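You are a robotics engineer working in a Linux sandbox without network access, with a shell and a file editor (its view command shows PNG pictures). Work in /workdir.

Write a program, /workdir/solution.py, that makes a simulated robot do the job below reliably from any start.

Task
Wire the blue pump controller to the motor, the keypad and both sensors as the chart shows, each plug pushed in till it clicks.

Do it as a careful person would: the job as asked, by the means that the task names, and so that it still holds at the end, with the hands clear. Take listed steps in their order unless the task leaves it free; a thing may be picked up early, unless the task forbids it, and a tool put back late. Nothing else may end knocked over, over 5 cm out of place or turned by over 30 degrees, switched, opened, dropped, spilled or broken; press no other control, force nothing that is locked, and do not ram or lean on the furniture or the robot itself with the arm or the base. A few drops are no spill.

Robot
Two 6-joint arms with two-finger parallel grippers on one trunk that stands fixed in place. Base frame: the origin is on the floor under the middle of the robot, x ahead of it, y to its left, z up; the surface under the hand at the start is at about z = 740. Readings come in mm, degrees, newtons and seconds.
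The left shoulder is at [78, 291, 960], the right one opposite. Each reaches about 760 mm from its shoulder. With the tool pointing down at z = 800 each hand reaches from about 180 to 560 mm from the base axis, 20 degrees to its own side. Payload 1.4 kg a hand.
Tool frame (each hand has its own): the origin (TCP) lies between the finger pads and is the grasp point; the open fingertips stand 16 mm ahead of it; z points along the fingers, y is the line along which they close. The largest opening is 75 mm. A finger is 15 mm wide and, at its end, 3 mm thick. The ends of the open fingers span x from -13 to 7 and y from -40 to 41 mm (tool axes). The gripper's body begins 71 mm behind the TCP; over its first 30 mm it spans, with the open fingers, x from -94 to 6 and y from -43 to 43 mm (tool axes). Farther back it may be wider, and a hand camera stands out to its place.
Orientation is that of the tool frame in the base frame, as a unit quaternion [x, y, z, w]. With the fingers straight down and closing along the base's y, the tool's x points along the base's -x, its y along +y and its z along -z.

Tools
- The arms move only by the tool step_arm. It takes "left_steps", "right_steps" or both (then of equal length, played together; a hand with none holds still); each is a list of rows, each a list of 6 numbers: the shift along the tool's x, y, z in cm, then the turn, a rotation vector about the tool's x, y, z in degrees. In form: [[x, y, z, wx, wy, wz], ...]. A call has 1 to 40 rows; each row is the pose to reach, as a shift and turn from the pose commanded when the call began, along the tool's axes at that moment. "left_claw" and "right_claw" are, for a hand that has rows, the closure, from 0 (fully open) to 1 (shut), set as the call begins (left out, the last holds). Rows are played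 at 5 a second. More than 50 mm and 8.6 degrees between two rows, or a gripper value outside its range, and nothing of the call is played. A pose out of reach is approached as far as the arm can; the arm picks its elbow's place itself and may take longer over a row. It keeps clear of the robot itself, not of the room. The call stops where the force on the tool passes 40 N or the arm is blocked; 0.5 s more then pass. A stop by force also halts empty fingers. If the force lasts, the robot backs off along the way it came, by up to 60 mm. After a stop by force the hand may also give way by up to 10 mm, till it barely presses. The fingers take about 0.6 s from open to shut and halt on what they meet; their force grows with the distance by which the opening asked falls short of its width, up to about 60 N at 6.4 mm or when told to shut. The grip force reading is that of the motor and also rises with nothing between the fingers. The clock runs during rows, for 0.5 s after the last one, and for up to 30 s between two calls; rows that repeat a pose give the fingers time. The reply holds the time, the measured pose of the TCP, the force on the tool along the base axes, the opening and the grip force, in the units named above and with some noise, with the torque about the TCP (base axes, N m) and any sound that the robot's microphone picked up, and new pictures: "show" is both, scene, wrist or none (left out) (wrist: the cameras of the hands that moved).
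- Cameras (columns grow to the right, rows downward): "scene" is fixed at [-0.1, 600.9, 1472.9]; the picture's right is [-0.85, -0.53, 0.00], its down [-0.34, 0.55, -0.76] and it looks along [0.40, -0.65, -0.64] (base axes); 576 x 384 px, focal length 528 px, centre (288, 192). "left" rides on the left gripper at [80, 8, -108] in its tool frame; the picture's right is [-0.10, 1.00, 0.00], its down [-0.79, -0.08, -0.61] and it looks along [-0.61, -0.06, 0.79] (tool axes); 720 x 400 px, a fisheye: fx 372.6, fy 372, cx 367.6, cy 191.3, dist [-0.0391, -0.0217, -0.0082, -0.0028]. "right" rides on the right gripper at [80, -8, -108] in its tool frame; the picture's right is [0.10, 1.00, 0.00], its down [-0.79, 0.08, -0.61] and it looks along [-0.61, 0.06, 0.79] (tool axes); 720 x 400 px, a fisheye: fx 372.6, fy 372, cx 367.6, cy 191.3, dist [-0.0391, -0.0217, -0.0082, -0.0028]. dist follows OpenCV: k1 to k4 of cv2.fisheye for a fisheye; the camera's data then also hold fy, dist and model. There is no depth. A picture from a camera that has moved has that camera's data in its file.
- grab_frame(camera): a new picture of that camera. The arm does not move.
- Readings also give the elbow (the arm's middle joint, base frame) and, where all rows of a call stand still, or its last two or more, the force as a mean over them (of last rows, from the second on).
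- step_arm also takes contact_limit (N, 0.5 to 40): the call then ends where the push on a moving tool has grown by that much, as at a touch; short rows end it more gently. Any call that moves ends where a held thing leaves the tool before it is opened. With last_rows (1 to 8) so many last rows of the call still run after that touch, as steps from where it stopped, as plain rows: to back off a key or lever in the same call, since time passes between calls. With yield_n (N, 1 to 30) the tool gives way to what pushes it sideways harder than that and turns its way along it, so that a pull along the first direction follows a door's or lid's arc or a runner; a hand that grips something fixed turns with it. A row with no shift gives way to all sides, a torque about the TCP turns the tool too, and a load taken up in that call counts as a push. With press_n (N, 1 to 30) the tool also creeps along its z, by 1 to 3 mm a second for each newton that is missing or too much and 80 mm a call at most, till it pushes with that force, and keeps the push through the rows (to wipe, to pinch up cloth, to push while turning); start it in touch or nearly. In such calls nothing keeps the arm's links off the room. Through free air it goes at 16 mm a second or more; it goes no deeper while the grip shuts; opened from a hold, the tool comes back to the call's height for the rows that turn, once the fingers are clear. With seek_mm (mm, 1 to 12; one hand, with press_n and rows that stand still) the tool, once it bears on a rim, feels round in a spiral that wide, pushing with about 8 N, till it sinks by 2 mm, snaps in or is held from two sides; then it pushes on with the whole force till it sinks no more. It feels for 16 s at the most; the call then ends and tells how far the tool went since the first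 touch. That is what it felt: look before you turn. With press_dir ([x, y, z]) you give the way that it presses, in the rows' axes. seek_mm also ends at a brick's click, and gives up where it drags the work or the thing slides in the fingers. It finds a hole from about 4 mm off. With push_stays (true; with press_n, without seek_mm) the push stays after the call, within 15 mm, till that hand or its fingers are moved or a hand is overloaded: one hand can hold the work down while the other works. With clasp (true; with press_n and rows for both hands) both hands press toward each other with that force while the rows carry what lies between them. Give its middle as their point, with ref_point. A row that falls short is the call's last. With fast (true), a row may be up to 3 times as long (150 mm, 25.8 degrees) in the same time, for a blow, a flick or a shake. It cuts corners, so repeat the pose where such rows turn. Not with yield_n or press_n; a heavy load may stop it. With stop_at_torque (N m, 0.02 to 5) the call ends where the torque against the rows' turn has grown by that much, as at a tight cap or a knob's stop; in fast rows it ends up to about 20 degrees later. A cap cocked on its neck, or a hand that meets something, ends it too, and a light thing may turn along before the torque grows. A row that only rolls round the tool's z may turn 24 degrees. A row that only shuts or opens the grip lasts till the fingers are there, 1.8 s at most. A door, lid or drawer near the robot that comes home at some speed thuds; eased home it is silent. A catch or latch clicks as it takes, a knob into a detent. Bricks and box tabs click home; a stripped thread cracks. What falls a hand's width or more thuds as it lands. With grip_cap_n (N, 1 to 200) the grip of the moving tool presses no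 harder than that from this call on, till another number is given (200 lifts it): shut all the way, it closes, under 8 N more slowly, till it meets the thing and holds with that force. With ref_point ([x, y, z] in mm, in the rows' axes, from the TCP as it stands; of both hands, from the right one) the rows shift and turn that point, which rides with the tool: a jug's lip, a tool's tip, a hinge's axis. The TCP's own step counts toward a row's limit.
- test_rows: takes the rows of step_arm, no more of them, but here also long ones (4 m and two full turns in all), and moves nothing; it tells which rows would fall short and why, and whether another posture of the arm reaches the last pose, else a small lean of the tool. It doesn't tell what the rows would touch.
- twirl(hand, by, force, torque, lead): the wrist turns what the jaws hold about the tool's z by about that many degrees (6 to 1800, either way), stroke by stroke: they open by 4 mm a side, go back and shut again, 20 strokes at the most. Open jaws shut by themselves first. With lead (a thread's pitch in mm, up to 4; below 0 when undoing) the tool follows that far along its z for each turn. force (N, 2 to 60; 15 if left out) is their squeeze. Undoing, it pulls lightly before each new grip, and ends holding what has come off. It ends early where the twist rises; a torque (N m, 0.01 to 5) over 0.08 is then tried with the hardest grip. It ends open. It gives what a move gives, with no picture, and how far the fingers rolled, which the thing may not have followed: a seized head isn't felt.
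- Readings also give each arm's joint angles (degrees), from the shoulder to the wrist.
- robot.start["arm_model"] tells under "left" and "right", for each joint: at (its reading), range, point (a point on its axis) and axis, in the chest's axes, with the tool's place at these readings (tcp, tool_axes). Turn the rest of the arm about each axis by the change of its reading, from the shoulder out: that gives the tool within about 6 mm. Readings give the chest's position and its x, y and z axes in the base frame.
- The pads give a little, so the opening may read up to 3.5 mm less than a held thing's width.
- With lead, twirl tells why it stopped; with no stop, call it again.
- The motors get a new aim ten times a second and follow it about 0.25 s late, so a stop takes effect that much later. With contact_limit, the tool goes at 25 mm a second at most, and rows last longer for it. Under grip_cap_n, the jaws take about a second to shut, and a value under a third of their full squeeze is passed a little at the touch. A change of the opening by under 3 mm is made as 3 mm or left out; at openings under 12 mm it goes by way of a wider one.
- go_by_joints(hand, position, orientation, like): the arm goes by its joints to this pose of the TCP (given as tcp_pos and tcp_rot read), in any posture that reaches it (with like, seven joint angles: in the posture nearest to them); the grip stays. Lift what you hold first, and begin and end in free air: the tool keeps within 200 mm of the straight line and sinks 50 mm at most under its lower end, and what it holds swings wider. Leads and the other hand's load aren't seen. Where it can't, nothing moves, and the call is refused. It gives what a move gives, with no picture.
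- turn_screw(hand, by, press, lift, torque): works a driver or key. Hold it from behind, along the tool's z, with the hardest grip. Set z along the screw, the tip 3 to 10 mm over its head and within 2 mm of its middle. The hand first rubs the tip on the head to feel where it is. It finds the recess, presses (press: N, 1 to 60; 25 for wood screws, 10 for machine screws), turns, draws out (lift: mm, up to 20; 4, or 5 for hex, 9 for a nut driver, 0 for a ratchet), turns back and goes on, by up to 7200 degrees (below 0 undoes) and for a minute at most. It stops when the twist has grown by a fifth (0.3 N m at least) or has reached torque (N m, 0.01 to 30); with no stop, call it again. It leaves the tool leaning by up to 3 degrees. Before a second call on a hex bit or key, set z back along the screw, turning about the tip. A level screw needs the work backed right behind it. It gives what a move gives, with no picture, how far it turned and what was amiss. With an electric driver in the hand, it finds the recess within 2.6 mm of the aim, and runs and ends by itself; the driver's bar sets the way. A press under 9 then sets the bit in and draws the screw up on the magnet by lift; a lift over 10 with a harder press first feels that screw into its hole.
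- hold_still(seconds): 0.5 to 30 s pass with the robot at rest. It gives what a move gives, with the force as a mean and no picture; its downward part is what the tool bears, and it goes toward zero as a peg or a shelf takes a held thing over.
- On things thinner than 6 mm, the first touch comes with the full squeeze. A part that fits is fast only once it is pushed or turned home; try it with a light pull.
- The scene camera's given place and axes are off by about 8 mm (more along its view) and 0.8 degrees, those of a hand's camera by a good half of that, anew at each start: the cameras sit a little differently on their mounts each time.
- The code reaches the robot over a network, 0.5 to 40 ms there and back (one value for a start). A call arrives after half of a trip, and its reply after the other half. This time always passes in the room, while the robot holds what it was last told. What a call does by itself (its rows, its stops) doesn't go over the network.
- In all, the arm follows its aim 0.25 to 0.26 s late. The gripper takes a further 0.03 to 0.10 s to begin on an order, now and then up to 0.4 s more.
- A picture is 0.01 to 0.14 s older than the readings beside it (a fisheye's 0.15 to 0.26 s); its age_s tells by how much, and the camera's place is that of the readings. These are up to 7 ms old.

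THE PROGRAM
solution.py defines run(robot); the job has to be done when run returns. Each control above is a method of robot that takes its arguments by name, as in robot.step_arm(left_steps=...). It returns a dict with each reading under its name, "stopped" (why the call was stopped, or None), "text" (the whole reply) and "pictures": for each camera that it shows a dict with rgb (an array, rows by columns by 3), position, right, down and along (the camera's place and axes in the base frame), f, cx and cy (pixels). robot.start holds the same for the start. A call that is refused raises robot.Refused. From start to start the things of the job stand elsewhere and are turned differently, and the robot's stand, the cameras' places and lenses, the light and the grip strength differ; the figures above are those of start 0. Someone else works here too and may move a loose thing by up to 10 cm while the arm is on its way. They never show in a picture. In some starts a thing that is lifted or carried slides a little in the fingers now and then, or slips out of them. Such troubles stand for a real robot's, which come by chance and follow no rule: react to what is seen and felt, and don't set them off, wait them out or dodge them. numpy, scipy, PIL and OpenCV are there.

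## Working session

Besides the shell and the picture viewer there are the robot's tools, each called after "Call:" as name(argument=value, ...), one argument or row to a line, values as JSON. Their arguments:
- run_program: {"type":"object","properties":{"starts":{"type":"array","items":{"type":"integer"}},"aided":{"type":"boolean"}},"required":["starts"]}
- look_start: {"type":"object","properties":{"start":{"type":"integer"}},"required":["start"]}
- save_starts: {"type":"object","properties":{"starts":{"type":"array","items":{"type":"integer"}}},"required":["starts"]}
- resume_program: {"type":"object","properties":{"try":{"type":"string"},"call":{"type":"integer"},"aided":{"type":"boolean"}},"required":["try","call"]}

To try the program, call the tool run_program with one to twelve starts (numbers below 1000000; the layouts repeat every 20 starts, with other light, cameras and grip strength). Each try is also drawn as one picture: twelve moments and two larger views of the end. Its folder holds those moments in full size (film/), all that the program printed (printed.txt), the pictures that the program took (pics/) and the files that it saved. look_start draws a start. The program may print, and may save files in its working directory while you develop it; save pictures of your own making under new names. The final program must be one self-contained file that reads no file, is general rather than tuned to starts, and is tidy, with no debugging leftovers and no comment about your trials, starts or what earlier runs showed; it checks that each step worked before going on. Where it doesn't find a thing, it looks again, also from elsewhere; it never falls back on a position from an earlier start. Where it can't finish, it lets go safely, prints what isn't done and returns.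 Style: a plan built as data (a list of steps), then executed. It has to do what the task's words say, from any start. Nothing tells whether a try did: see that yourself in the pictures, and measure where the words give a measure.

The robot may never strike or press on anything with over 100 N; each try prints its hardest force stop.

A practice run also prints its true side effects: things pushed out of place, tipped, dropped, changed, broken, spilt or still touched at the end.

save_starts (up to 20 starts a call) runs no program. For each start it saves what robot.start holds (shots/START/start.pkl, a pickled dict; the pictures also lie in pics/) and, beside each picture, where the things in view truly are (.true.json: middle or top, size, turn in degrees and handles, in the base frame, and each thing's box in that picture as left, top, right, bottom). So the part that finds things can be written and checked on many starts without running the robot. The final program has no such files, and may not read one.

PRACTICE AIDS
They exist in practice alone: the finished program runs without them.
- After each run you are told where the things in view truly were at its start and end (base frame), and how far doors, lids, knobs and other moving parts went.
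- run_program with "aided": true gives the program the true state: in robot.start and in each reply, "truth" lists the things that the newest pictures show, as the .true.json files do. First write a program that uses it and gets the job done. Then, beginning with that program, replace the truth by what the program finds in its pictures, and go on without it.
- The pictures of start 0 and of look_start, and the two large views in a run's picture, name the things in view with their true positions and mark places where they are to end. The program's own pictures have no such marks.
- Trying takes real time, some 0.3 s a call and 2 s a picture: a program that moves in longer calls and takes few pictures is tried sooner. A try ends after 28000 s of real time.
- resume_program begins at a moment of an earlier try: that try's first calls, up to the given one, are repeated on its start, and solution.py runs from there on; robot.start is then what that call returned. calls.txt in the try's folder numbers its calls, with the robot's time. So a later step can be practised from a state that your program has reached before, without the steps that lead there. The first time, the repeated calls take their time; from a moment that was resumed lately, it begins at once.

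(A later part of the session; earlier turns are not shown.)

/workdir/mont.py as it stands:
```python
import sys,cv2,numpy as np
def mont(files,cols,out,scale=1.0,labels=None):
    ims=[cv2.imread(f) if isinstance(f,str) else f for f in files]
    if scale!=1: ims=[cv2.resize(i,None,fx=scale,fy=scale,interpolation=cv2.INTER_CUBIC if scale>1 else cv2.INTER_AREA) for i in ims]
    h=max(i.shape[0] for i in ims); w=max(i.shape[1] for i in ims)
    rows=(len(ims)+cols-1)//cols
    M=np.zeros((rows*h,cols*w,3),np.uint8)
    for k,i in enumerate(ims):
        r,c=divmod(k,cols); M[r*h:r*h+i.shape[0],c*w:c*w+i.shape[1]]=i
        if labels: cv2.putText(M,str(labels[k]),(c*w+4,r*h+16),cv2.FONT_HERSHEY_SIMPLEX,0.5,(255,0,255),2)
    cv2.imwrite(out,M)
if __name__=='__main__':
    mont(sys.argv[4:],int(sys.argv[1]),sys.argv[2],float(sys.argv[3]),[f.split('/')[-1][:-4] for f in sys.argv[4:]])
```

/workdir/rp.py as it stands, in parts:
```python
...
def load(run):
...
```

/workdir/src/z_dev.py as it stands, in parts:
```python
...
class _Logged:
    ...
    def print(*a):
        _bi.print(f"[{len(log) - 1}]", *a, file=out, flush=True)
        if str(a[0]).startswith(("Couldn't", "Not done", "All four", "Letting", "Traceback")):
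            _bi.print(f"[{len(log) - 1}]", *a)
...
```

```bash
cd /workdir && awk '/STEP plug the yellow lead into the keypad/,/STEP plug the red lead into the controller/' runs/033_start63/out.txt | cut -c1-260 | head -90; echo ......; awk '/STEP see that the yellow plug is home in the keypad/,/STEP see that the yellow plug is home in the controller/' runs/033_start63/out.txt | cut -c1-260 | head -80
```

```text
[112] STEP plug the yellow lead into the keypad
[114] look {'cont': 1.0, 'moto': 1.0} [ 0.45  0.46 -0.31]
[115] look {} [-0.4  -0.22  0.2 ]
[115] seen [('white', array([ 256., -148.]), 80, 1, 2.22), ('red', array([249., -56.]), -99, 8, 2.16), ('yellow', array([453., 141.]), -122, 0, 1.6)]
[115] seen [('white', array([ 256., -148.]), 80, 1, 2.22), ('red', array([249., -56.]), -99, 8, 2.16), ('yellow', array([453., 141.]), -122, 0, 1.6)]
[116] look {'keyp': 1.0, 'moto': 1.0} [ 0.82 -0.66  0.86]
[117] look {} [-0.46  0.17 -0.21]
[117] seen [('yellow', array([415., 163.]), -118, -1, 2.5), ('yellow', array([452., 141.]), -118, 0, 2.49), ('red', array([247., -56.]), -101, 0, 2.23), ('white', array([ 256., -148.]), 80, 1, 2.22)]
[119] look {} [-0.58  0.02 -0.47]
[119] hover 0.91 0.82 [-0.75  0.76 -0.08  0.35 -2.31 -2.32] [453.3  140.87 746.83] -120 0
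[119] pick yellow [453.3  140.87 747.  ] -120 left 44.447393579652555 26 8.0 15.0 22
[120] look {} [-0.  0. -0.]
[120] hover 0.91 0.84 [ 0.06  0.09  0.08  0.12  0.64 -0.01] [453.35 140.77 747.08] -120 0
[123] miss [ 0.12  3.45  1.55 -0.59 -0.17  0.43] [ 0.2 -0.8  0.8]
[125] grip 0.63 [-0.55 -0.07 -1.72 -0.1   0.11 -0.07] 0.65 [ 1.56 -0.16 -2.2  -0.11  4.37  0.04] 15.2 [-6.16  0.04 17.2 ]
[126] lined [ 1.58 -0.07  0.39 -0.19  0.03  0.23] [ 0.09  0.63 -0.43]
[126] look {'cont': 1.0, 'keyp': 1.0, 'moto': 1.0} [-0.07  0.06 -0.03]
[126] grip 0.59 [-0.7  -0.11 -2.   -0.11  0.19 -0.03] 0.66 [ 2.07 -0.16 -2.39 -0.09  5.32 -0.  ] 15.2 [-6.04  0.07 17.48]
[126] room -1.8
[126] Couldn't plug the yellow lead into the keypad: the yellow plug has slid in the fingers
[126] set down [406.75  86.16 748.3 ] -1 0
[131] look {'cont': 1.0, 'moto': 1.0} [ 0.7   0.56 -0.38]
[132] look {} [-0.33 -0.21  0.19]
[132] seen [('yellow', array([422.,  64.]), -49, 2, 2.2), ('white', array([ 255., -148.]), 80, 1, 2.14), ('red', array([249., -53.]), -100, 6, 2.14), ('yellow', array([423.,  92.]), -23, -1, 1.9)]
[132] Couldn't plug the yellow lead into the keypad: no hand has room at the yellow plug
[133] look {'cont': 1.0, 'moto': 1.0} [-0.   -0.29 -0.23]
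[134] look {} [-0.15  0.02  0.18]
[134] seen [('red', array([249., -53.]), -102, -1, 2.32), ('yellow', array([424.,  64.]), -50, -1, 2.23), ('white', array([ 255., -148.]), 80, 1, 2.18), ('yellow', array([424.,  92.]), -23, 0, 1.95)]
[134] Couldn't plug the yellow lead into the keypad: no hand has room at the yellow plug
[135] look {'cont': 1.0, 'moto': 1.0} [ 0.13  0.22 -0.28]
[136] look {} [-0.12 -0.07  0.19]
[136] seen [('red', array([248., -53.]), -102, 0, 2.24), ('yellow', array([424.,  64.]), -50, -1, 2.23), ('white', array([ 255., -148.]), 80, 1, 2.08), ('yellow', array([424.,  92.]), -23, -1, 1.93)]
[136] Couldn't plug the yellow lead into the keypad: no hand has room at the yellow plug
[137] look {'cont': 1.0, 'moto': 1.0} [ 0.06 -0.07 -0.19]
[138] look {} [-0.08 -0.    0.17]
[138] seen [('red', array([248., -53.]), -102, -1, 2.25), ('yellow', array([424.,  64.]), -50, -1, 2.22), ('white', array([ 255., -148.]), 81, 1, 2.09), ('yellow', array([423.,  92.]), -23, -1, 1.9)]
[138] Couldn't plug the yellow lead into the keypad: no hand has room at the yellow plug
[138] STEP plug the yellow lead into the controller
[139] look {'cont': 1.0, 'moto': 1.0} [ 0.12  0.23 -0.13]
[140] look {} [-0.1  -0.09  0.13]
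[140] seen [('red', array([248., -53.]), -102, -1, 2.29), ('yellow', array([423.,  64.]), -50, -1, 2.22), ('white', array([ 255., -148.]), 80, 1, 2.12), ('yellow', array([423.,  92.]), -23, -1, 1.94)]
[141] look {'cont': 0.94, 'keyp': 1.0} [-0.57  0.16  0.14]
[141] hover 0.82 0.69 [ 1.97 -0.43 -0.81  1.48  0.71  1.19] [424.37  62.07 747.17] -49 1
[141] pick yellow [424.37  62.07 747.  ] -49 left 44.447393579652555 40 8.0 15.0 -22
[142] look {'cont': 0.75, 'keyp': 0.98} [-0.51 -0.03 -0.1 ]
[142] hover 0.74 0.61 [-0.16 -0.18  0.47  0.31  2.97  0.82] [424.12  62.07 747.47] -48 0
[145] miss [ 0.77  1.74  1.63 -0.18 -0.39  0.04] [-1.1  0.1  2. ]
[147] grip 0.81 [ 2.35  0.11  3.57  0.08 -1.1  -0.23] 0.85 [ 3.79  0.03  3.21  0.11 -1.96 -0.16] 14.8 [-9.23 -0.13 11.63]
[148] lined [ 0.18 -0.71  0.36  0.04 -0.05  0.25] [-0.14  0.34 -0.01]
[148] look {'cont': 1.0, 'keyp': 1.0, 'moto': 1.0} [0.36 0.16 0.29]
[148] grip 0.81 [ 2.05  0.11  3.53  0.1  -0.81 -0.16] 0.78 [ 2.9   0.06  3.35  0.11 -1.38 -0.11] 14.8 [-8.98 -0.12 11.61]
[148] room 5.8
[149] lined [ 0.45  0.95  0.16  0.09  0.3  -0.02] [-1.01  1.03  0.16]
[149] look {'cont': 0.99, 'keyp': 1.0, 'moto': 1.0, 'pres': 0.95} [-0.23  0.26 -1.13]
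[149] grip 0.81 [ 1.85  0.11  3.62  0.09 -1.12 -0.2 ] 0.8 [ 2.66  0.07  3.49  0.09 -1.58 -0.15] 14.8 [-8.73 -0.12 11.57]
[149] room 5.6
[150] lined [-0.66  0.39  0.39 -0.32  0.13  0.21] [-1.02  0.56  0.  ]
[150] look {'cont': 0.99, 'keyp': 1.0, 'moto': 1.0, 'pres': 0.9} [-0.2  -0.16 -0.19]
[150] grip 0.78 [ 1.92  0.12  3.65  0.07 -1.1  -0.18] 0.75 [ 2.97  0.05  3.41  0.09 -1.83 -0.17] 14.8 [-8.8  -0.13 11.53]
[150] room 5.6
[151] feed 6 [-4.5  -2.37  0.93] [-0.53 -0.28 -0.17] ([460.0, 19.0, 785.0], -90.0, 91)
[152] feed 3 [-3.72  0.41  0.67] [ 0.09 -0.   -0.18] ([460.0, 22.0, 785.0], -91.0, 91)
[153] feed 0 [ 0.14 -0.01  0.07] [-0.14  0.23 -0.18] ([464.0, 22.0, 785.0], -90.0, 91)
[154] feed -3 [ 0.84  0.3  -0.03] [ 0.44  0.51 -0.23] ([465.0, 22.0, 785.0], -91.0, 91)
[155] stroke 14 (0, 0, 0) [ 3.96 -1.55  0.45] [-0.39 -0.44  0.01] None 14.8 ([470.0, 22.0, 784.0], -90.0, 92)
[156] stroke 18 (0, 0, 0, 0, 0) [ 5.16 -1.67  0.27] [-0.16 -0.43 -0.16] None 14.8 ([471.0, 22.0, 784.0], -90.0, 92)
[157] stroke 22 (0, 0, 0, 0, 0) [ 9.44 -1.82  0.49] [-0.55 -1.27  0.19] snap 14.8 ([475.0, 22.0, 784.0], -90.0, 92)
[158] stroke 22 (0, 0) [10.25 -0.94  0.67] [-0.2  -0.62 -0.08] None 14.8 ([475.0, 22.0, 784.0], -90.0, 92)
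[161] look {'cont': 1.0, 'keyp': 1.0, 'moto': 0.94, 'pres': 0.94} [ 0.36 -0.06 -0.68]
[161] check controller yellow 1.78 0.81
[161] STEP plug the red lead into the controller
......
[212] STEP see that the yellow plug is home in the keypad
[214] look {'cont': 1.0, 'moto': 1.0} [0.6  0.13 1.43]
[215] look {} [-0.23 -0.17  0.12]
[215] seen [('yellow', array([425.,  86.]), 44, 1, 2.29)]
[216] look {'cont': 0.99, 'keyp': 1.0} [-0.14 -0.15 -0.26]
[216] hover 0.93 0.9 [ 2.2  -2.64 -0.91 -0.87 -0.68  0.1 ] [428.25  85.79 747.02] 44 0
[216] pick yellow [428.25  85.79 747.  ] 44 left 36 0 0 0 0
[217] look {'cont': 0.99} [-0.14  0.06 -0.02]
[217] hover 0.91 0.91 [ 0.17 -0.05 -0.09  0.09  0.13  0.22] [428.41  85.87 746.91] 44 0
[221] miss [  0.36  -0.1  -14.06   0.27  -0.23   0.02] [-5.3  2.  11.4]
[223] Couldn't see that the yellow plug is home in the keypad: the fingers shut to 0.0 mm on the yellow plug
[224] look {'cont': 1.0, 'moto': 1.0} [0.29 0.11 0.09]
[225] look {} [-0.14 -0.08  0.13]
[225] seen [('yellow', array([425.,  86.]), 43, 0, 2.29)]
[226] look {'cont': 0.98, 'keyp': 1.0} [-0.76 -0.42  0.14]
[226] hover 0.92 0.9 [ 2.84 -2.58 -0.47 -0.68 -0.89  0.63] [428.59  86.09 747.12] 44 0
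[226] pick yellow [428.59  86.09 747.  ] 44 left 36.0 30 8.0 0.0 0
[227] look {'cont': 0.95, 'keyp': 1.0} [ 0.11  0.36 -0.48]
[227] hover 0.91 0.84 [ 0.38 -0.06 -0.06  0.39  0.32  0.49] [428.9   86.32 746.94] 44 0
[228] miss [-0.35 -0.35 -0.36  0.23  0.08 -0.1 ] [ 0.  -0.3  0.4]
[230] grip 0.85 [-0.61  0.09 -0.2   0.07  0.2  -0.14] 0.85 [-1.16  0.13  0.07  0.06  0.58 -0.17] 15.2 [-7.57 -0.09 10.67]
[231] lined [-1.6  -0.51 -0.42 -0.07 -0.39 -0.15] [ 1.07 -0.73 -0.58]
[231] look {'cont': 0.99, 'keyp': 1.0, 'moto': 1.0} [ 0.48 -0.03  0.65]
[231] grip 0.82 [-0.49  0.02 -0.31  0.07  0.02 -0.1 ] 0.83 [-0.91  0.05 -0.11  0.05  0.23 -0.1 ] 15.2 [-7.66 -0.02 10.8 ]
[231] room 1.0
[232] lined [ 1.49 -0.56  0.22  0.27  0.38 -0.01] [-0.13 -0.37  0.1 ]
[232] look {'cont': 0.96, 'moto': 1.0} [ 0.07 -0.4   0.67]
[232] grip 0.85 [-0.59  0.04 -0.29  0.07 -0.29 -0.16] 0.83 [-0.8   0.05 -0.21  0.06 -0.36 -0.17] 15.2 [-7.5  -0.05 10.82]
[232] room 0.7
[233] lined [-0.41  0.01  0.06  0.1   0.24 -0.05] [-1.05  0.38  0.33]
[233] look {'cont': 0.95, 'moto': 1.0} [-0.34  0.08 -0.33]
[233] grip 0.83 [-0.61  0.07 -0.24  0.05 -0.33 -0.11] 0.86 [-0.84  0.08 -0.15  0.05 -0.41 -0.12] 15.2 [-7.48 -0.08 10.78]
[233] room 0.6
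[234] feed 6 [-5.77  0.52  1.37] [0.01 0.09 0.15] ([456.0, 140.0, 787.0], -90.0, 90)
[235] feed 3 [-2.63 -0.57  1.25] [ 0.   -0.27 -0.09] ([459.0, 139.0, 786.0], -91.0, 90)
[236] feed 0 [-0.48  0.19  0.21] [-0.11  0.   -0.  ] ([462.0, 140.0, 785.0], -91.0, 90)
[237] feed -3 [ 2.22  0.67 -0.33] [0.2  0.5  0.01] ([464.0, 140.0, 785.0], -90.0, 89)
[238] stroke 14 (0, 0, 0) [ 7.12 -0.79  0.11] [-0.29 -1.03  0.1 ] None 15.2 ([470.0, 140.0, 785.0], -90.0, 91)
[239] stroke 18 (0, 0, 0, 0, 0) [ 7.82 -0.   -0.06] [-0.01 -0.48 -0.06] None 15.2 ([470.0, 140.0, 785.0], -90.0, 90)
[240] stroke 22 (0, 0, 0, 0, 0) [12.45 -1.5   0.22] [-0.41 -1.46 -0.  ] snap 15.2 ([476.0, 140.0, 785.0], -90.0, 91)
[241] stroke 22 (0, 0) [12.67 -1.28  0.21] [-0.25  0.23 -0.19] None 15.2 ([475.0, 140.0, 785.0], -90.0, 89)
[244] look {'cont': 0.98, 'keyp': 1.0, 'moto': 1.0} [ 1.05  0.56 -0.3 ]
[244] check keypad yellow 1.8 -0.28
[244] STEP see that the yellow plug is home in the controller
```

```bash
cd /workdir && awk '/STEP plug the yellow lead into the controller/,/STEP plug the red lead into the controller/' runs/033_start47/out.txt | cut -c1-260 | head -90; cat pv.py
```

```text
[153] STEP plug the yellow lead into the controller
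[154] look {'cont': 1.0, 'moto': 1.0} [0.85 0.73 0.14]
[155] look {} [-0.51 -0.14  0.07]
[155] seen [('red', array([267.,  25.]), -85, 3, 2.42), ('yellow', array([384.,  37.]), -47, -1, 2.29), ('white', array([ 256., -173.]), 96, -2, 2.1)]
[156] look {'cont': 1.0, 'keyp': 0.98} [-0.24 -0.02  0.09]
[156] hover 0.92 0.86 [ 3.22  1.47  0.17  1.32 -0.35  0.28] [387.64  35.71 747.82] -47 0
[156] pick yellow [387.64  35.71 747.  ] -47 left 36.0 35 8.0 0.0 0
[157] look {'cont': 1.0, 'keyp': 0.95} [-0.1   0.31 -0.09]
[157] hover 0.91 0.82 [0.53 0.04 0.6  0.5  0.37 0.09] [388.04  35.35 747.6 ] -47 0
[160] Couldn't plug the yellow lead into the controller: the left arm stopped short: stopped in row 2 (left hand): the force on the tool passed its limit at 40 N (the readings are from after the stop); the commanded pose is now the measured one
[163] look {'cont': 1.0, 'moto': 1.0} [ 0.71 -0.07  0.08]
[164] look {} [-0.41 -0.11 -0.03]
[164] seen [('red', array([267.,  25.]), -85, 2, 2.44), ('yellow', array([387.,  36.]), -47, -1, 2.29), ('white', array([ 256., -174.]), 96, -2, 2.09)]
[165] look {'cont': 1.0, 'keyp': 0.98} [ 0.06  0.42 -0.25]
[165] hover 0.92 0.85 [ 0.71  0.32  0.01  1.01  0.43 -0.16] [387.98  35.62 747.53] -47 0
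[165] pick yellow [387.98  35.62 747.  ] -47 left 36.0 35 8.0 0.0 0
[166] look {'cont': 1.0, 'keyp': 0.98} [0.09 0.17 0.07]
[166] hover 0.91 0.82 [ 0.57 -0.24  0.41 -0.24  0.36  0.16] [388.19  35.04 747.41] -47 0
[167] miss [ 0.63  0.15 -1.22  0.01 -0.02 -0.  ] [-0.1  0.3  3.8]
[169] grip 0.85 [ 1.11 -0.14  0.78 -0.03  0.53 -0.1 ] 0.87 [ 1.49 -0.16  0.66 -0.03  0.64 -0.08] 15.0 [-10.13   0.11  10.62]
[170] lined [ 0.33  0.06  1.38  0.01 -0.07  0.07] [-0.52  0.57  0.44]
[170] look {'cont': 1.0, 'keyp': 1.0, 'moto': 1.0} [-0.92 -0.65 -0.2 ]
[170] grip 0.81 [ 0.88 -0.08  0.81  0.01  0.3  -0.11] 0.81 [ 1.12 -0.09  0.74  0.01  0.36 -0.1 ] 15.0 [-9.85  0.07 10.64]
[170] room 6.3
[171] lined [ 1.72  0.41  0.62 -0.21  0.22 -0.08] [-0.36  1.49  0.19]
[171] look {'cont': 1.0, 'keyp': 1.0, 'moto': 1.0, 'pres': 0.92} [ 0.13  0.56 -0.73]
[171] grip 0.81 [ 0.87 -0.06  0.8  -0.01  0.21 -0.08] 0.82 [ 1.13 -0.07  0.71 -0.01  0.21 -0.07] 15.0 [-9.83  0.04 10.67]
[171] room 6.2
[172] lined [-0.01  0.05  0.68 -0.22  0.16 -0.02] [-0.92  0.97  0.16]
[172] look {'cont': 1.0, 'keyp': 1.0, 'moto': 0.97, 'pres': 0.95} [-0.48 -0.53 -0.06]
[172] grip 0.76 [ 0.95 -0.07  0.83 -0.02 -0.03 -0.14] 0.75 [ 1.41 -0.1   0.66 -0.01 -0.21 -0.12] 15.0 [-9.86  0.04 10.67]
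[172] room 6.1
[173] feed 6 [-6.33  0.09 -0.17] [-0.    0.07 -0.32] ([456.0, 22.0, 785.0], -90.0, 90)
[174] feed 3 [-3.38  0.58  0.7 ] [0.14 0.03 0.05] ([459.0, 22.0, 785.0], -89.0, 90)
[175] feed 0 [-0.45 -0.33  0.35] [0.25 0.17 0.01] ([462.0, 21.0, 785.0], -89.0, 90)
[176] feed -3 [ 1.85 -0.04  0.03] [0.09 0.25 0.01] ([465.0, 22.0, 785.0], -89.0, 90)
[177] stroke 14 (0, 0, 0) [ 6.13 -1.99  0.5 ] [-0.48 -1.    0.12] None 15.0 ([470.0, 22.0, 785.0], -89.0, 91)
[178] stroke 18 (0, 0, 0, 0, 0) [ 7.95 -0.56  0.21] [-0.17 -0.66  0.01] None 15.0 ([471.0, 22.0, 785.0], -89.0, 91)
[179] stroke 22 (0, 0, 0, 0, 0) [11.29 -2.14  0.62] [-0.18 -1.09 -0.03] snap 15.0 ([475.0, 22.0, 785.0], -89.0, 91)
[180] stroke 22 (0, 0) [11.62 -1.91  0.53] [ 0.16 -0.49 -0.09] None 15.0 ([475.0, 22.0, 785.0], -89.0, 91)
[183] look {'cont': 1.0, 'keyp': 1.0, 'moto': 0.97, 'pres': 0.86} [ 0.83  0.22 -0.45]
[183] check controller yellow 1.77 0.12
[183] STEP plug the red lead into the controller
import sys,pickle,numpy as np,cv2
from mont import mont
run=sys.argv[1]; L=pickle.load(open(f'/workdir/runs/{run}/log.pkl','rb'))
ids=[]
for a in sys.argv[4:]:
    if '-' in a: x,y=map(int,a.split('-')); ids+=list(range(x,y+1))
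    else: ids.append(int(a))
ims=[];lab=[]
for i in ids:
    for h,p in L[i][2].get('pictures',{}).items():
        ims.append(np.ascontiguousarray(np.asarray(p['rgb'])[...,::-1])); lab.append(f'{i} {h}')
mont(ims,int(sys.argv[2]),'/workdir/tmp/pv.png',float(sys.argv[3]),lab)
print(lab)
```

```bash
cd /workdir && cat > t40.py <<'E'
import sys,pickle,numpy as np
np.set_printoptions(precision=1,suppress=True,linewidth=200)
run=sys.argv[1]; L=pickle.load(open(f'/workdir/runs/{run}/log.pkl','rb'))
for i in range(int(sys.argv[2]),int(sys.argv[3])+1):
    n,k,r=L[i]
    s='left' if 'left_steps' in k else 'right'
    print(i,n,{a:(b if 'steps' not in a else (len(b),np.round(b[-1],2).tolist())) for a,b in k.items()},'\n   t',r['t'],np.array(r[s+'_tcp_pos']),np.array(r[s+'_force']),r[s+'_opening'],r[s+'_finger_force'],r.get('heard'),r['stopped'])
E
python3 t40.py 033_start47 156 168; python3 pv.py 033_start47 2 1 156 157 165 166
```

```text
156 step_arm {'show': 'wrist', 'left_claw': 0.52, 'left_steps': (26, [-13.21, -0.16, 7.45, 10.2, -40.47, 47.49])} 
   t 464.1 [381.9  37.6 805.3] [-0.3 -0.4  0.9] 36.0 0.1 None None
157 step_arm {'show': 'wrist', 'left_claw': 0.52, 'left_steps': (4, [1.31, 0.16, 2.2, -0.08, 0.03, -0.0])} 
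   t 465.8 [383.1  36.4 779.9] [-0.8 -0.1  1. ] 36.0 0.1 None None
158 step_arm {'show': 'none', 'left_steps': (6, [1.07, 0.19, 1.68, -0.3, -0.02, -0.04])} 
   t 467.9 [384.   38.9 760.5] [-1.7  0.8  3.3] 36.0 0.1 None None
159 step_arm {'show': 'none', 'left_steps': (1, [-0.67, -0.42, 0.27, -0.11, -0.88, -0.21])} 
   t 468.7 [382.7  37.1 760.5] [-3.7  3.1  5.1] 35.7 0.0 None None
160 step_arm {'show': 'none', 'left_steps': (2, [-0.28, -0.03, 0.16, -0.08, -0.57, 0.73])} 
   t 469.8 [386.2  32.4 761.3] [0.  0.3 2. ] 36.0 0.0 None stopped in row 2 (left hand): the force on the tool passed its limit at 40 N (the readings are from after the stop); the commanded pose is now the measured one
161 step_arm {'show': 'none', 'left_steps': (25, [13.64, 16.8, -35.05, -19.63, 24.57, -43.61])} 
   t 475.4 [297.2 380.2 958. ] [-0.2 -1.  -0.7] 36.0 0.2 None None
162 go_by_joints {'hand': 'left', 'position': [297.5680928728258, 382.4596298971754, 959.2978828763919], 'orientation': [0.006132111384545696, 0.9953209509535844, 0.0016912904294384247, 0.0964144249555193], 'like': [-18.138831168867664, -5.050617639232621, 0.0, 113.20205343425506, 61.271421672759274, 86.68717646311481, -18.53556926074404]} 
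   t 476.1 [ 289.6 -380.1  963.8] [ 0.4  0.2 -0.5] 75.0 0.0 None None
163 step_arm {'show': 'wrist', 'left_claw': 0.0, 'left_steps': (20, [-3.91, -33.85, 7.95, 1.54, 7.03, -0.03])} 
   t 480.7 [348.3  46.1 889.3] [-1.6  0.8  0.5] 75.0 0.1 None None
164 step_arm {'show': 'wrist', 'left_claw': 0.0, 'left_steps': (7, [8.7, 0.12, -1.04, 0.29, 11.81, -0.03])} 
   t 483.0 [261.8  48.6 888.7] [ 1.9 -0.4  0.3] 75.0 0.0 None None
165 step_arm {'show': 'wrist', 'left_claw': 0.52, 'left_steps': (26, [-13.47, -0.32, 7.42, 10.35, -40.44, 47.35])} 
   t 490.1 [384.8  37.7 805.7] [-0.8 -0.2  1.1] 36.0 0.0 None None
166 step_arm {'show': 'wrist', 'left_claw': 0.52, 'left_steps': (4, [1.46, -0.49, 2.14, 0.6, 0.1, 0.78])} 
   t 491.8 [384.   34.7 779.6] [0.  0.1 0. ] 36.0 0.1 None None
167 step_arm {'show': 'none', 'left_steps': (6, [1.1, -0.02, 1.58, -0.33, -0.18, -0.67])} 
   t 493.8 [383.4  34.7 760.9] [-0.1  0.3  3.8] 36.0 0.1 None None
168 step_arm {'show': 'none', 'left_claw': 1.0, 'left_steps': (4, [0.0, 0.0, 0.0, 0.0, 0.0, 0.0])} 
   t 495.4 [382.1  33.3 760.8] [0.3 0.9 0.4] 15.3 51.1 None None
['156 left', '157 left', '165 left', '166 left']
```

View /workdir/tmp/pv.png

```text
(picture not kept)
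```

```bash
cd /workdir && cat src/c_arm.py src/e_room.py
```

```text
# ---------------------------------------------------------------- the arms

JOINTS = [0, 1, 3, 4, 5, 6]                                 # the readings that are real joints
LAG_UP = np.array([0.2, 0.66, 0.3, 0.25, 0.3, 0.26])        # how far friction makes each joint trail its command
LAG_DOWN = np.array([0.2, 0.66, 0.52, 0.38, 0.3, 0.26])
STIFFNESS = np.array([80, 80, 80, 10, 10, 10])              # N m for a radian
MAX_LAG = np.array([0.7, 1.4, 1.25, 1.9, 1.9, 1.3])         # bounds the push of a move that meets something
PLAY = 0.13                                                 # of the first joint, to either side
MIN_ELBOW = 19.0
FULL_OPENING = 75.0
STAND_FRONT, STAND_TOP = 169.0, 856.0                       # the robot keeps its hands out of its stand


class Trouble(Exception):
    """A step didn't work."""


def hand_pose(x, y, z, yaw, lean):
    """A tool that points down, leans forward and faces the way yaw."""
    return shift(x, y, z) @ turn(z=yaw) @ turn(y=180 - lean)


def hand_corners(opening):
    """The outermost points of the fingers, the camera and the wrist, in the tool's frame."""
    fingers = [(x, s * (opening / 2 + y), z) for x, y, z in ((7, 4, 16), (7, 30, -62), (-89, 30, -55)) for s in (-1, 1)]
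    return [*fingers, *product((98,), (-22, 22), (-125, -95)), *product((-90, 0), (-55, 55), (-166,))]


def facing(T):
    """The yaw of a tool's pose."""
    return wrap(heading(T) + 180)


def between(start, end, step, angle):
    """Poses along a straight move that begins and ends gently. The hand never faces backward on it."""
    way, swing = end[:3, 3] - start[:3, 3], facing(end) - facing(start)
    tilt = to_vector(inverse(turn(z=swing) @ start) @ end)[3:]
    count = int(np.pi / 2 * max(np.linalg.norm(way) / step, np.linalg.norm([swing, *tilt]) / angle)) + 1
    return [pose(start[:3, 3] + s * way, (turn(z=s * swing) @ start @ turn(*s * tilt))[:3, :3])
            for s in (1 - np.cos(np.linspace(0, np.pi, count + 1)[1:])) / 2]


class Arm:
    """One arm. Poses passed in and out are true ones: the readings corrected by `error`."""

    def __init__(self, robot, side):
        self.robot, self.side, self.sign = robot, side, 1 if side == "left" else -1
        model, chest = robot.start["arm_model"][side], np.round(robot.start["chest position"])
        self.model_joints = np.array(model["at"])[JOINTS]
        self.limits = np.array(model["range"])[JOINTS]
        self.points = np.array(model["point"])[JOINTS] + chest
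        self.axes = unit(np.array(model["axis"])[JOINTS])
        self.model_tool = pose(model["tcp"] + chest, Rotation.from_matrix(np.array(model["tool_axes"]).T).as_matrix())
        self.error = np.zeros(6)        # true joint angles less read ones
        self.play = 0.0
        self.joints = self.model_joints
        self.read(robot.start)
        self.command = self.joints
        self.adrift = False             # whether the robot's own command may differ from this one
        self.mount = inverse(self.forward(self.joints)) @ Picture(robot.start["pictures"][side]).read_pose

    def chain(self, joints):
        T, points, axes = np.eye(4), [], []
        for point, axis, angle in zip(self.points, self.axes, joints - self.model_joints):
            points.append(apply(T, point))
            axes.append(T[:3, :3] @ axis)
            link = turn(*(axis * angle))
            link[:3, 3] = point - link[:3, :3] @ point
            T = T @ link
        return T @ self.model_tool, np.array(points), np.array(axes)

    def forward(self, joints):
        return self.chain(joints)[0]

    def jacobian(self, joints):
        """The tool's shift and turn, in the base's axes, for a degree of each joint."""
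        T, points, axes = self.chain(joints)
        return np.vstack([np.radians(np.cross(axes, T[:3, 3] - points)).T, axes.T])

    def joints_for(self, T, near, spare=-2.0):
        """The joint angles that put the tool at T, so far within their limits, or None."""
        joints = np.array(near, float)
        for _ in range(30):
            now = self.forward(joints)
            miss = np.r_[T[:3, 3] - now[:3, 3], to_vector(T @ inverse(now))[3:]]
            if abs(miss).max() < 1e-3:
                read = joints - self.error
                free = ((read > self.limits[:, 0] + spare) & (read < self.limits[:, 1] - spare)).all()
                return joints if free and read[2] > MIN_ELBOW + spare else None
            change = np.linalg.solve(self.jacobian(joints), miss)
            joints += change * min(1, 15 / abs(change).max())
        return None

    def reaches(self, *poses, opening=FULL_OPENING, elbow=0.0):
        """Whether the tool gets to all the poses, clear of the stand and with the elbow bent so far."""
        for T in poses:
            joints = self.joints_for(T, self.model_joints, 3) if abs(facing(T)) < 150 else None
            if joints is None or joints[2] - self.error[2] < elbow:
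                return False
            x, _, z = apply(self.forward(joints - self.error), hand_corners(opening)).T
            if ((x < STAND_FRONT) & (z < STAND_TOP)).any():
                return False
        return True

    @property
    def true_joints(self):
        return self.joints + self.error + (self.play, 0, 0, 0, 0, 0)

    @property
    def tool(self):
        return self.forward(self.true_joints)

    @property
    def camera(self):
        return self.tool @ self.mount

    def read(self, reply):
        """Takes in a reply. The tool's place is read finer than the joints, so it refines them."""
        joints = np.array(reply[f"{self.side}_joint angles"])[JOINTS]
        J, miss = self.jacobian(joints)[:3], reply[f"{self.side}_tcp_pos"] - self.forward(joints)[:3, 3]
        joints += J.T @ np.linalg.solve(J @ J.T + 8 * np.eye(3), miss)
        self.play = float(np.clip(self.play - (joints[0] - self.joints[0]), -PLAY, PLAY))
        self.joints, self.reply = joints, reply
        self.opening = reply[f"{self.side}_opening"]
        self.force = np.array(reply.get(f"{self.side}_mean force", reply[f"{self.side}_force"]))

    def send(self, commands, opening=None, look=False, **options):
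        """Plays joint commands as rows. With look it gives a picture from the last."""
        if opening is not None:
            options[f"{self.side}_claw"] = float(np.clip(1 - opening / FULL_OPENING, 0, 1))
        path, stretch = [self.command], 3 if options.get("fast") else 1
        for joints in np.clip(commands + commands[-1:] * 2 * look, *self.limits.T):
            way = to_vector(inverse(self.forward(path[-1])) @ self.forward(joints))
            count = int(max(np.linalg.norm(way[:3]) / 45, np.linalg.norm(way[3:]) / 7.5) / stretch) + 1
            path += list(np.linspace(path[-1], joints, count + 1)[1:])
        for first in range(1, len(path), 40):
            part, origin = path[first:first + 40], inverse(self.forward(self.command))
            options[f"{self.side}_steps"] = [(to_vector(origin @ self.forward(joints)) / (10, 10, 10, 1, 1, 1)).tolist()
                                             for joints in part]
            self.read(self.robot.step_arm(show="wrist" if look and first + 40 >= len(path) else "none", **options))
            self.command = part[-1]
            if self.reply["stopped"] or "out of reach" in self.reply["text"]:
                self.command, self.adrift = self.joints, True
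                raise Trouble(f"the {self.side} arm stopped short: {self.reply['stopped'] or 'out of reach'}")
        return Picture(self.reply["pictures"][self.side]) if look else None

    def commands_along(self, poses):
        """Joint commands that lead through the poses, each ahead by what friction holds back.
        Poses on the way that are out of reach are left out."""
        commands, joints, play = [], self.true_joints, self.play
        lag = np.clip(self.command - self.joints, -MAX_LAG, MAX_LAG)
        for T in poses:
            aim = self.joints_for(T, joints)
            if aim is None:
                aim = self.joints_for(T, self.model_joints)
            if aim is None:
                if T is poses[-1]:
                    raise Trouble(f"the {self.side} arm doesn't reach {T[:3, 3].round()}")
                continue
            change, joints = aim - joints, aim
            lag = np.clip(lag + 8 * change, np.minimum(lag, -LAG_DOWN), np.maximum(lag, LAG_UP))
            play = float(np.clip(play - 8 * change[0], -PLAY, PLAY))
            commands.append(joints - self.error - (play, 0, 0, 0, 0, 0) + lag)
        return commands

    def move(self, *waypoints, opening=None, step=30, look=False):
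        """Goes through the waypoints in straight lines, by at most `step` a row."""
        poses = [self.tool]
        for T in waypoints:
            poses += between(poses[-1], T, step, step / 6)
        return self.send(self.commands_along(poses[1:]), opening, look)

    def windup(self, joints, point, force):
        """By how much the soft joints' commands must lead for a point of the tool to push with a force."""
        T, points, axes = self.chain(joints)
        torques = np.cross(axes, apply(T, point) - points) @ force / 1000
        return np.degrees(torques / STIFFNESS)

    def miss(self, T):
        return to_vector(inverse(T) @ self.tool)

    def settle(self, T, tolerance):
        """Corrects the tool's place where the readings put it too far from T."""
        for _ in range(3):
            if np.linalg.norm(self.miss(T)[:3]) > tolerance:
                self.move(T, step=6)

    def restate(self):
        """In free air, gives the robot the command anew as a pose in the base's frame."""
        T = self.forward(self.command)
        self.read(self.robot.go_by_joints(hand=self.side, position=T[:3, 3].tolist(),
                                          orientation=Rotation.from_matrix(T[:3, :3]).as_quat().tolist(),
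                                          like=np.insert(self.command, 2, 0).tolist()))
        self.adrift = False

    def hold(self, rows=1, opening=None, look=False):
        return self.send([self.command] * rows, opening, look)


# ---------------------------------------------------------------- room for the hand

FINGER_PARTS = (((6, 3, 16), (-6, 3, 15), (6, 7, -8), (-28, 10, -14)),          # x, thickness and z
                ((6, 7, -8), (-28, 10, -14), (6, 29, -62), (-55, 29, -55)))
LOW_GRIP = 18.0                 # the tool's height over the mat with the fingertips just clear of it
HIGH_GRIP = 21.5                # and with them clear of the cords
PAD_LENGTH = 22.0               # along which a leaning finger meets the plug
GRIP_BACK = 8.0                 # of a leaning tool behind the middle of the plug's body
EASY_ELBOW = 36.0               # a straighter arm doesn't keep to its command closely enough for a grasp
MAX_ROLL = 40.0                 # of a hand that takes a plug off the mat
SQUARING = 30.0                 # a plug that is rolled by less against the fingers is turned square as they shut
CELL = 2.0                      # of the map of the mat


def solid(corners):
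    """Points that fill the convex body with these corners."""
    a, b = np.array(list(corners), float)[np.array(np.triu_indices(8, 1))]
    return np.vstack([a + (b - a) * s for s in np.linspace(0, 1, 9)])


def hand_shape(arm, opening):
    """Points that fill the gripper and its camera, in the tool's frame."""
    fingers = [solid((x, s * (opening / 2 + y), z) for x, thickness, z in part for y in (0, thickness))
               for part in FINGER_PARTS for s in (-1, 1)]
    body = solid(product((-94, 6), (-45, 45), (-230, -71)))
    camera = apply(arm.mount, solid(product((-18, 18), (-18, 18), (-40, 4))))
    return np.vstack([*fingers, body, camera])


@dataclass
class Obstacle:
    """A block that reaches down to the table, and the distance to keep from it."""
    pose: np.ndarray
    xs: tuple
    half_width: float
    top: float
    margin: float

    def spare(self, points):
        x, y, z = apply(inverse(self.pose), points).T
        outside = np.array([np.maximum(self.xs[0] - x, x - self.xs[1]), abs(y) - self.half_width, z - self.top])
        return np.linalg.norm(outside.clip(0), axis=0).min() - self.margin


def plug_obstacle(colour, T, cord=0):
    """A plug, with so much of its cord."""
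    lead = LEADS[colour]
    ends = (-PLUG_LENGTH / 2 - SLEEVE_LENGTH - cord, PLUG_LENGTH / 2 + lead.nose)
    return Obstacle(level(T), ends, lead.width / 2, lead.height / 2, 3)


def fixed_obstacles(survey):
    """The devices and the plugs that are in them."""
    devices = [Obstacle(survey.device(name), (start, 200), half_width, top, 5)
               for name in survey.found for start, half_width, top in DEVICES[name].bulk]
    plugs = [plug_obstacle(colour, survey.seat(name, colour), 30) for name, colour in survey.occupied]
    return devices + plugs


def is_clear(points, obstacles, spare=0.0):
    return all(obstacle.spare(points) > spare for obstacle in obstacles)


class MatMap:
    """Where the pictures have shown bare mat before the devices, and where cords."""

    def __init__(self, controller):
        self.frame = controller @ shift(-360, -500, 2 - SOCKET_HEIGHT)
        x, y = np.meshgrid(np.arange(0, 356, CELL), np.arange(0, 1000, CELL))
        self.places = apply(self.frame, np.stack([x, y, 0 * x], -1))
        self.bare, self.cords = np.zeros((2, *x.shape), np.float32)

    def update(self, arm, picture, plugs):
        """Takes in a picture, but for what the hand and the plugs hide."""
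        places = apply(inverse(arm.camera), self.places)
        pixels = picture.project(places)
        in_view = picture.contains(pixels) & (np.linalg.norm(places, axis=-1) < SIGHT)
        past_hand, seen = (in_view & (picture.sample(pixels, covered(picture, arm, shapes), cv2.INTER_NEAREST) == 0)
                           for shapes in ([], [plug_hull(plug.colour, plug.pose, 1.5) for plug in plugs]))
        coloured = np.max([picture.masks[colour] for colour in LEADS], axis=0)
        self.bare[seen] = picture.sample(pixels, picture.masks["mat"])[seen]
        self.cords[past_hand] = (picture.sample(pixels, coloured) * seen)[past_hand]

    def patch(self, layer, T, xs, half_width):
        """A layer's cells in a rectangle round the pose T."""
        x, y = np.meshgrid(np.arange(*xs, CELL), np.arange(-half_width, half_width + 1, CELL))
        cells = apply(inverse(self.frame) @ level(T), np.stack([x, y, 0 * x], -1))[..., :2] / CELL
        return cv2.remap(layer, cells.astype(np.float32), None, cv2.INTER_LINEAR)

    def is_bare(self, colour, T):
        """Whether a plug at T would lie on bare mat, with room for the fingers."""
        return self.patch(self.bare, T, (-28, 29), LEADS[colour].width / 2 + 16).mean() > 0.98

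    def cord_under(self, grasp, T):
        """Whether the fingers would catch a cord as they take a plug at T."""
        middle = -3 if grasp.lean else -grasp.back
        return self.patch(self.cords, T, (middle - 11, middle + 12), grasp.opening / 2 + 4).sum() > 4


@dataclass
class Grasp:
    """A way to take a plug that lies on the mat."""
    arm: Arm
    opening: float
    lean: float = 0.0           # forward, along the plug
    back: float = 0.0           # of the tool behind the middle of the plug's body
    roll: float = 0.0           # about the plug's length
    skew: float = 0.0           # about the vertical

    def tool(self, T, above=0.0):
        """The tool's pose for a plug at T, or on the way there."""
        height = TABLE + (LOW_GRIP if self.lean else HIGH_GRIP) - T[2, 3]
        height += self.opening / 2 * np.radians(abs(self.roll))
        return level(T) @ turn(x=self.roll) @ hand_pose(-self.back, 0, height + above, self.skew, self.lean)

    def grip(self, T):
        """The pose that the plug will have in the tool's frame."""
        return squared(inverse(self.tool(T)) @ T)

    def has_room(self, T, obstacles, spare=0.0):
        return is_clear(apply(self.tool(T), hand_shape(self.arm, self.opening)), obstacles, spare)

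    def squares(self, T):
        """Whether the fingers meet two faces of a plug at T: its sides, if it is to be plugged in."""
        twist = roll_of(T) - self.roll
        return abs(self.roll) < MAX_ROLL and abs(twist if self.lean else wrap(4 * twist) / 4) < SQUARING

    def fits(self, T, obstacles, spare=0.0):
        return (self.squares(T) and self.has_room(T, obstacles, spare)
                and self.arm.reaches(self.tool(T), self.tool(T, 70), opening=self.opening, elbow=EASY_ELBOW))


def squared(grip):
    """A plug's pose in the tool's frame once the flat fingers have centred it and turned it square."""
    side = 1 + np.argmax(abs(grip[1, 1:3]))
    axes = grip[:3, :3] * [[1], [0], [1]]
    axes[:, side] = (0, np.sign(grip[1, side]), 0)
    u, _, v = np.linalg.svd(axes)
    return pose(grip[:3, 3] * (1, 0, 1), u @ v)
```

```bash
cd /workdir && python3 t40.py 033_start63 119 131; python3 t40.py 033_start63 216 223; python3 pv.py 033_start63 3 0.8 116 119 120 125 131 141 214 216 217
```

```text
119 step_arm {'show': 'wrist', 'left_claw': 0.40736808560463256, 'left_steps': (4, [2.27, -0.71, 2.21, -0.0, 0.0, -0.0])} 
   t 340.3 [436.3 160.4 801. ] [ 0.2 -0.8  0.5] 44.8 0.0 None None
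120 step_arm {'show': 'wrist', 'left_claw': 0.40736808560463256, 'left_steps': (7, [1.41, 0.55, 1.95, 1.5, 14.13, 2.12])} 
   t 342.5 [443.6 155.8 778.3] [-0.7  0.6  0.5] 44.8 0.1 None None
121 step_arm {'show': 'none', 'left_steps': (6, [0.91, 0.21, 1.81, -0.33, 0.27, 0.18])} 
   t 344.4 [446.9 153.9 758.5] [-1.  -0.2  0.8] 44.8 0.1 None None
122 step_arm {'show': 'none', 'left_claw': 0.72, 'left_steps': (2, [0.0, 0.0, 0.0, 0.0, 0.0, 0.0])} 
   t 345.5 [448.8 153.5 759.3] [-1.6  0.7  0. ] 20.7 0.1 None None
123 step_arm {'show': 'none', 'left_steps': (2, [0.5, -0.57, 0.29, 0.54, -0.66, -0.47])} 
   t 346.5 [451.  154.7 757.4] [ 0.2 -0.8  0.8] 20.7 0.2 None None
124 step_arm {'show': 'none', 'left_claw': 1.0, 'left_steps': (4, [0.0, 0.0, 0.0, 0.0, 0.0, 0.0])} 
   t 348.0 [451.5 154.5 757.8] [-0.3 -0.2  3.2] 15.5 59.4 None None
125 step_arm {'show': 'wrist', 'left_steps': (9, [-2.95, 0.2, -6.16, -0.82, 0.48, 0.42])} 
   t 350.4 [434.1 164.4 812.6] [-0.4 -0.6 -1. ] 15.2 55.5 None None
126 step_arm {'show': 'wrist', 'left_steps': (36, [-7.17, -2.65, 3.12, -38.05, 17.2, -89.13])} 
   t 358.4 [395.2  93.3 821.7] [-1.6 -0.2  0.4] 15.2 54.7 None None
127 step_arm {'show': 'none', 'left_steps': (5, [2.52, 0.27, 4.89, 0.22, 0.42, -0.33])} 
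   t 360.4 [399.1  92.4 775.6] [0.8 0.3 1.4] 15.2 54.5 None None
128 step_arm {'show': 'none', 'left_steps': (4, [0.9, 0.24, 1.18, -0.35, 0.72, 0.3])} 
   t 361.8 [410.7  85.8 773.1] [0.3 0.3 6. ] 14.8 53.6 None None
129 step_arm {'show': 'none', 'left_claw': 0.6266666666666667, 'left_steps': (4, [-2.76, -1.29, -1.24, 2.29, -4.99, -1.19])} 
   t 363.1 [409.8  86.3 772.5] [-0.1  0.   0.1] 27.8 0.1 None None
130 step_arm {'show': 'none', 'left_steps': (5, [-2.15, 0.01, -3.49, 0.6, -0.57, -0.14])} 
   t 364.7 [409.1  87.4 807.4] [-1.3  0.5 -0.4] 27.8 0.1 None None
131 step_arm {'show': 'wrist', 'left_claw': 0.0, 'left_steps': (13, [2.51, -3.83, -9.54, -2.49, 26.56, 0.24])} 
   t 367.9 [346.1  52.1 889.2] [-1.   1.   0.2] 75.1 0.1 None None
216 step_arm {'show': 'wrist', 'left_claw': 0.52, 'left_steps': (19, [-17.39, 4.21, 6.75, 2.86, -6.78, -43.99])} 
   t 600.1 [420.6  93.  807.3] [-0.3  0.3  0.6] 35.9 0.1 None None
217 step_arm {'show': 'wrist', 'left_claw': 0.52, 'left_steps': (4, [-0.21, -0.18, 2.68, -0.34, 0.06, -0.17])} 
   t 601.9 [421.9  93.5 779.8] [-0.8 -0.2  0.4] 35.9 0.0 None None
218 step_arm {'show': 'none', 'left_steps': (6, [-0.01, -0.19, 1.98, 0.19, 0.2, -0.11])} 
   t 604.0 [422.2  93.3 775.4] [-3.2  0.2  9.1] 35.5 0.1 None None
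219 step_arm {'show': 'none', 'left_steps': (4, [-0.09, -0.28, 0.47, 0.68, -0.36, 0.04])} 
   t 605.3 [422.5  93.  775.1] [-6.6  0.1 12.1] 35.5 0.0 None None
220 step_arm {'show': 'none', 'left_steps': (4, [0.23, 0.12, 0.11, -0.31, -0.04, 0.25])} 
   t 606.6 [422.3  92.3 774.6] [-5.8  2.4 13.8] 35.5 0.1 None None
221 step_arm {'show': 'none', 'left_steps': (4, [0.21, 0.09, 0.06, -0.19, -0.04, 0.86])} 
   t 608.0 [421.5  91.2 774.3] [-5.3  2.  11.4] 35.5 0.1 None None
222 step_arm {'show': 'none', 'left_claw': 1.0, 'left_steps': (4, [0.0, 0.0, 0.0, 0.0, 0.0, 0.0])} 
   t 609.7 [432.   84.  770.4] [-1.4  0.4  8.2] 0.0 44.9 None None
223 step_arm {'show': 'none', 'left_claw': 0.52, 'left_steps': (3, [0.0, 0.0, 0.0, 0.0, 0.0, 0.0])} 
   t 611.2 [416.1  95.9 773.9] [-4.3  2.1 12.3] 35.5 0.0 None None
['116 left', '119 left', '120 left', '125 left', '131 left', '141 left', '214 left', '216 left', '217 left']
```

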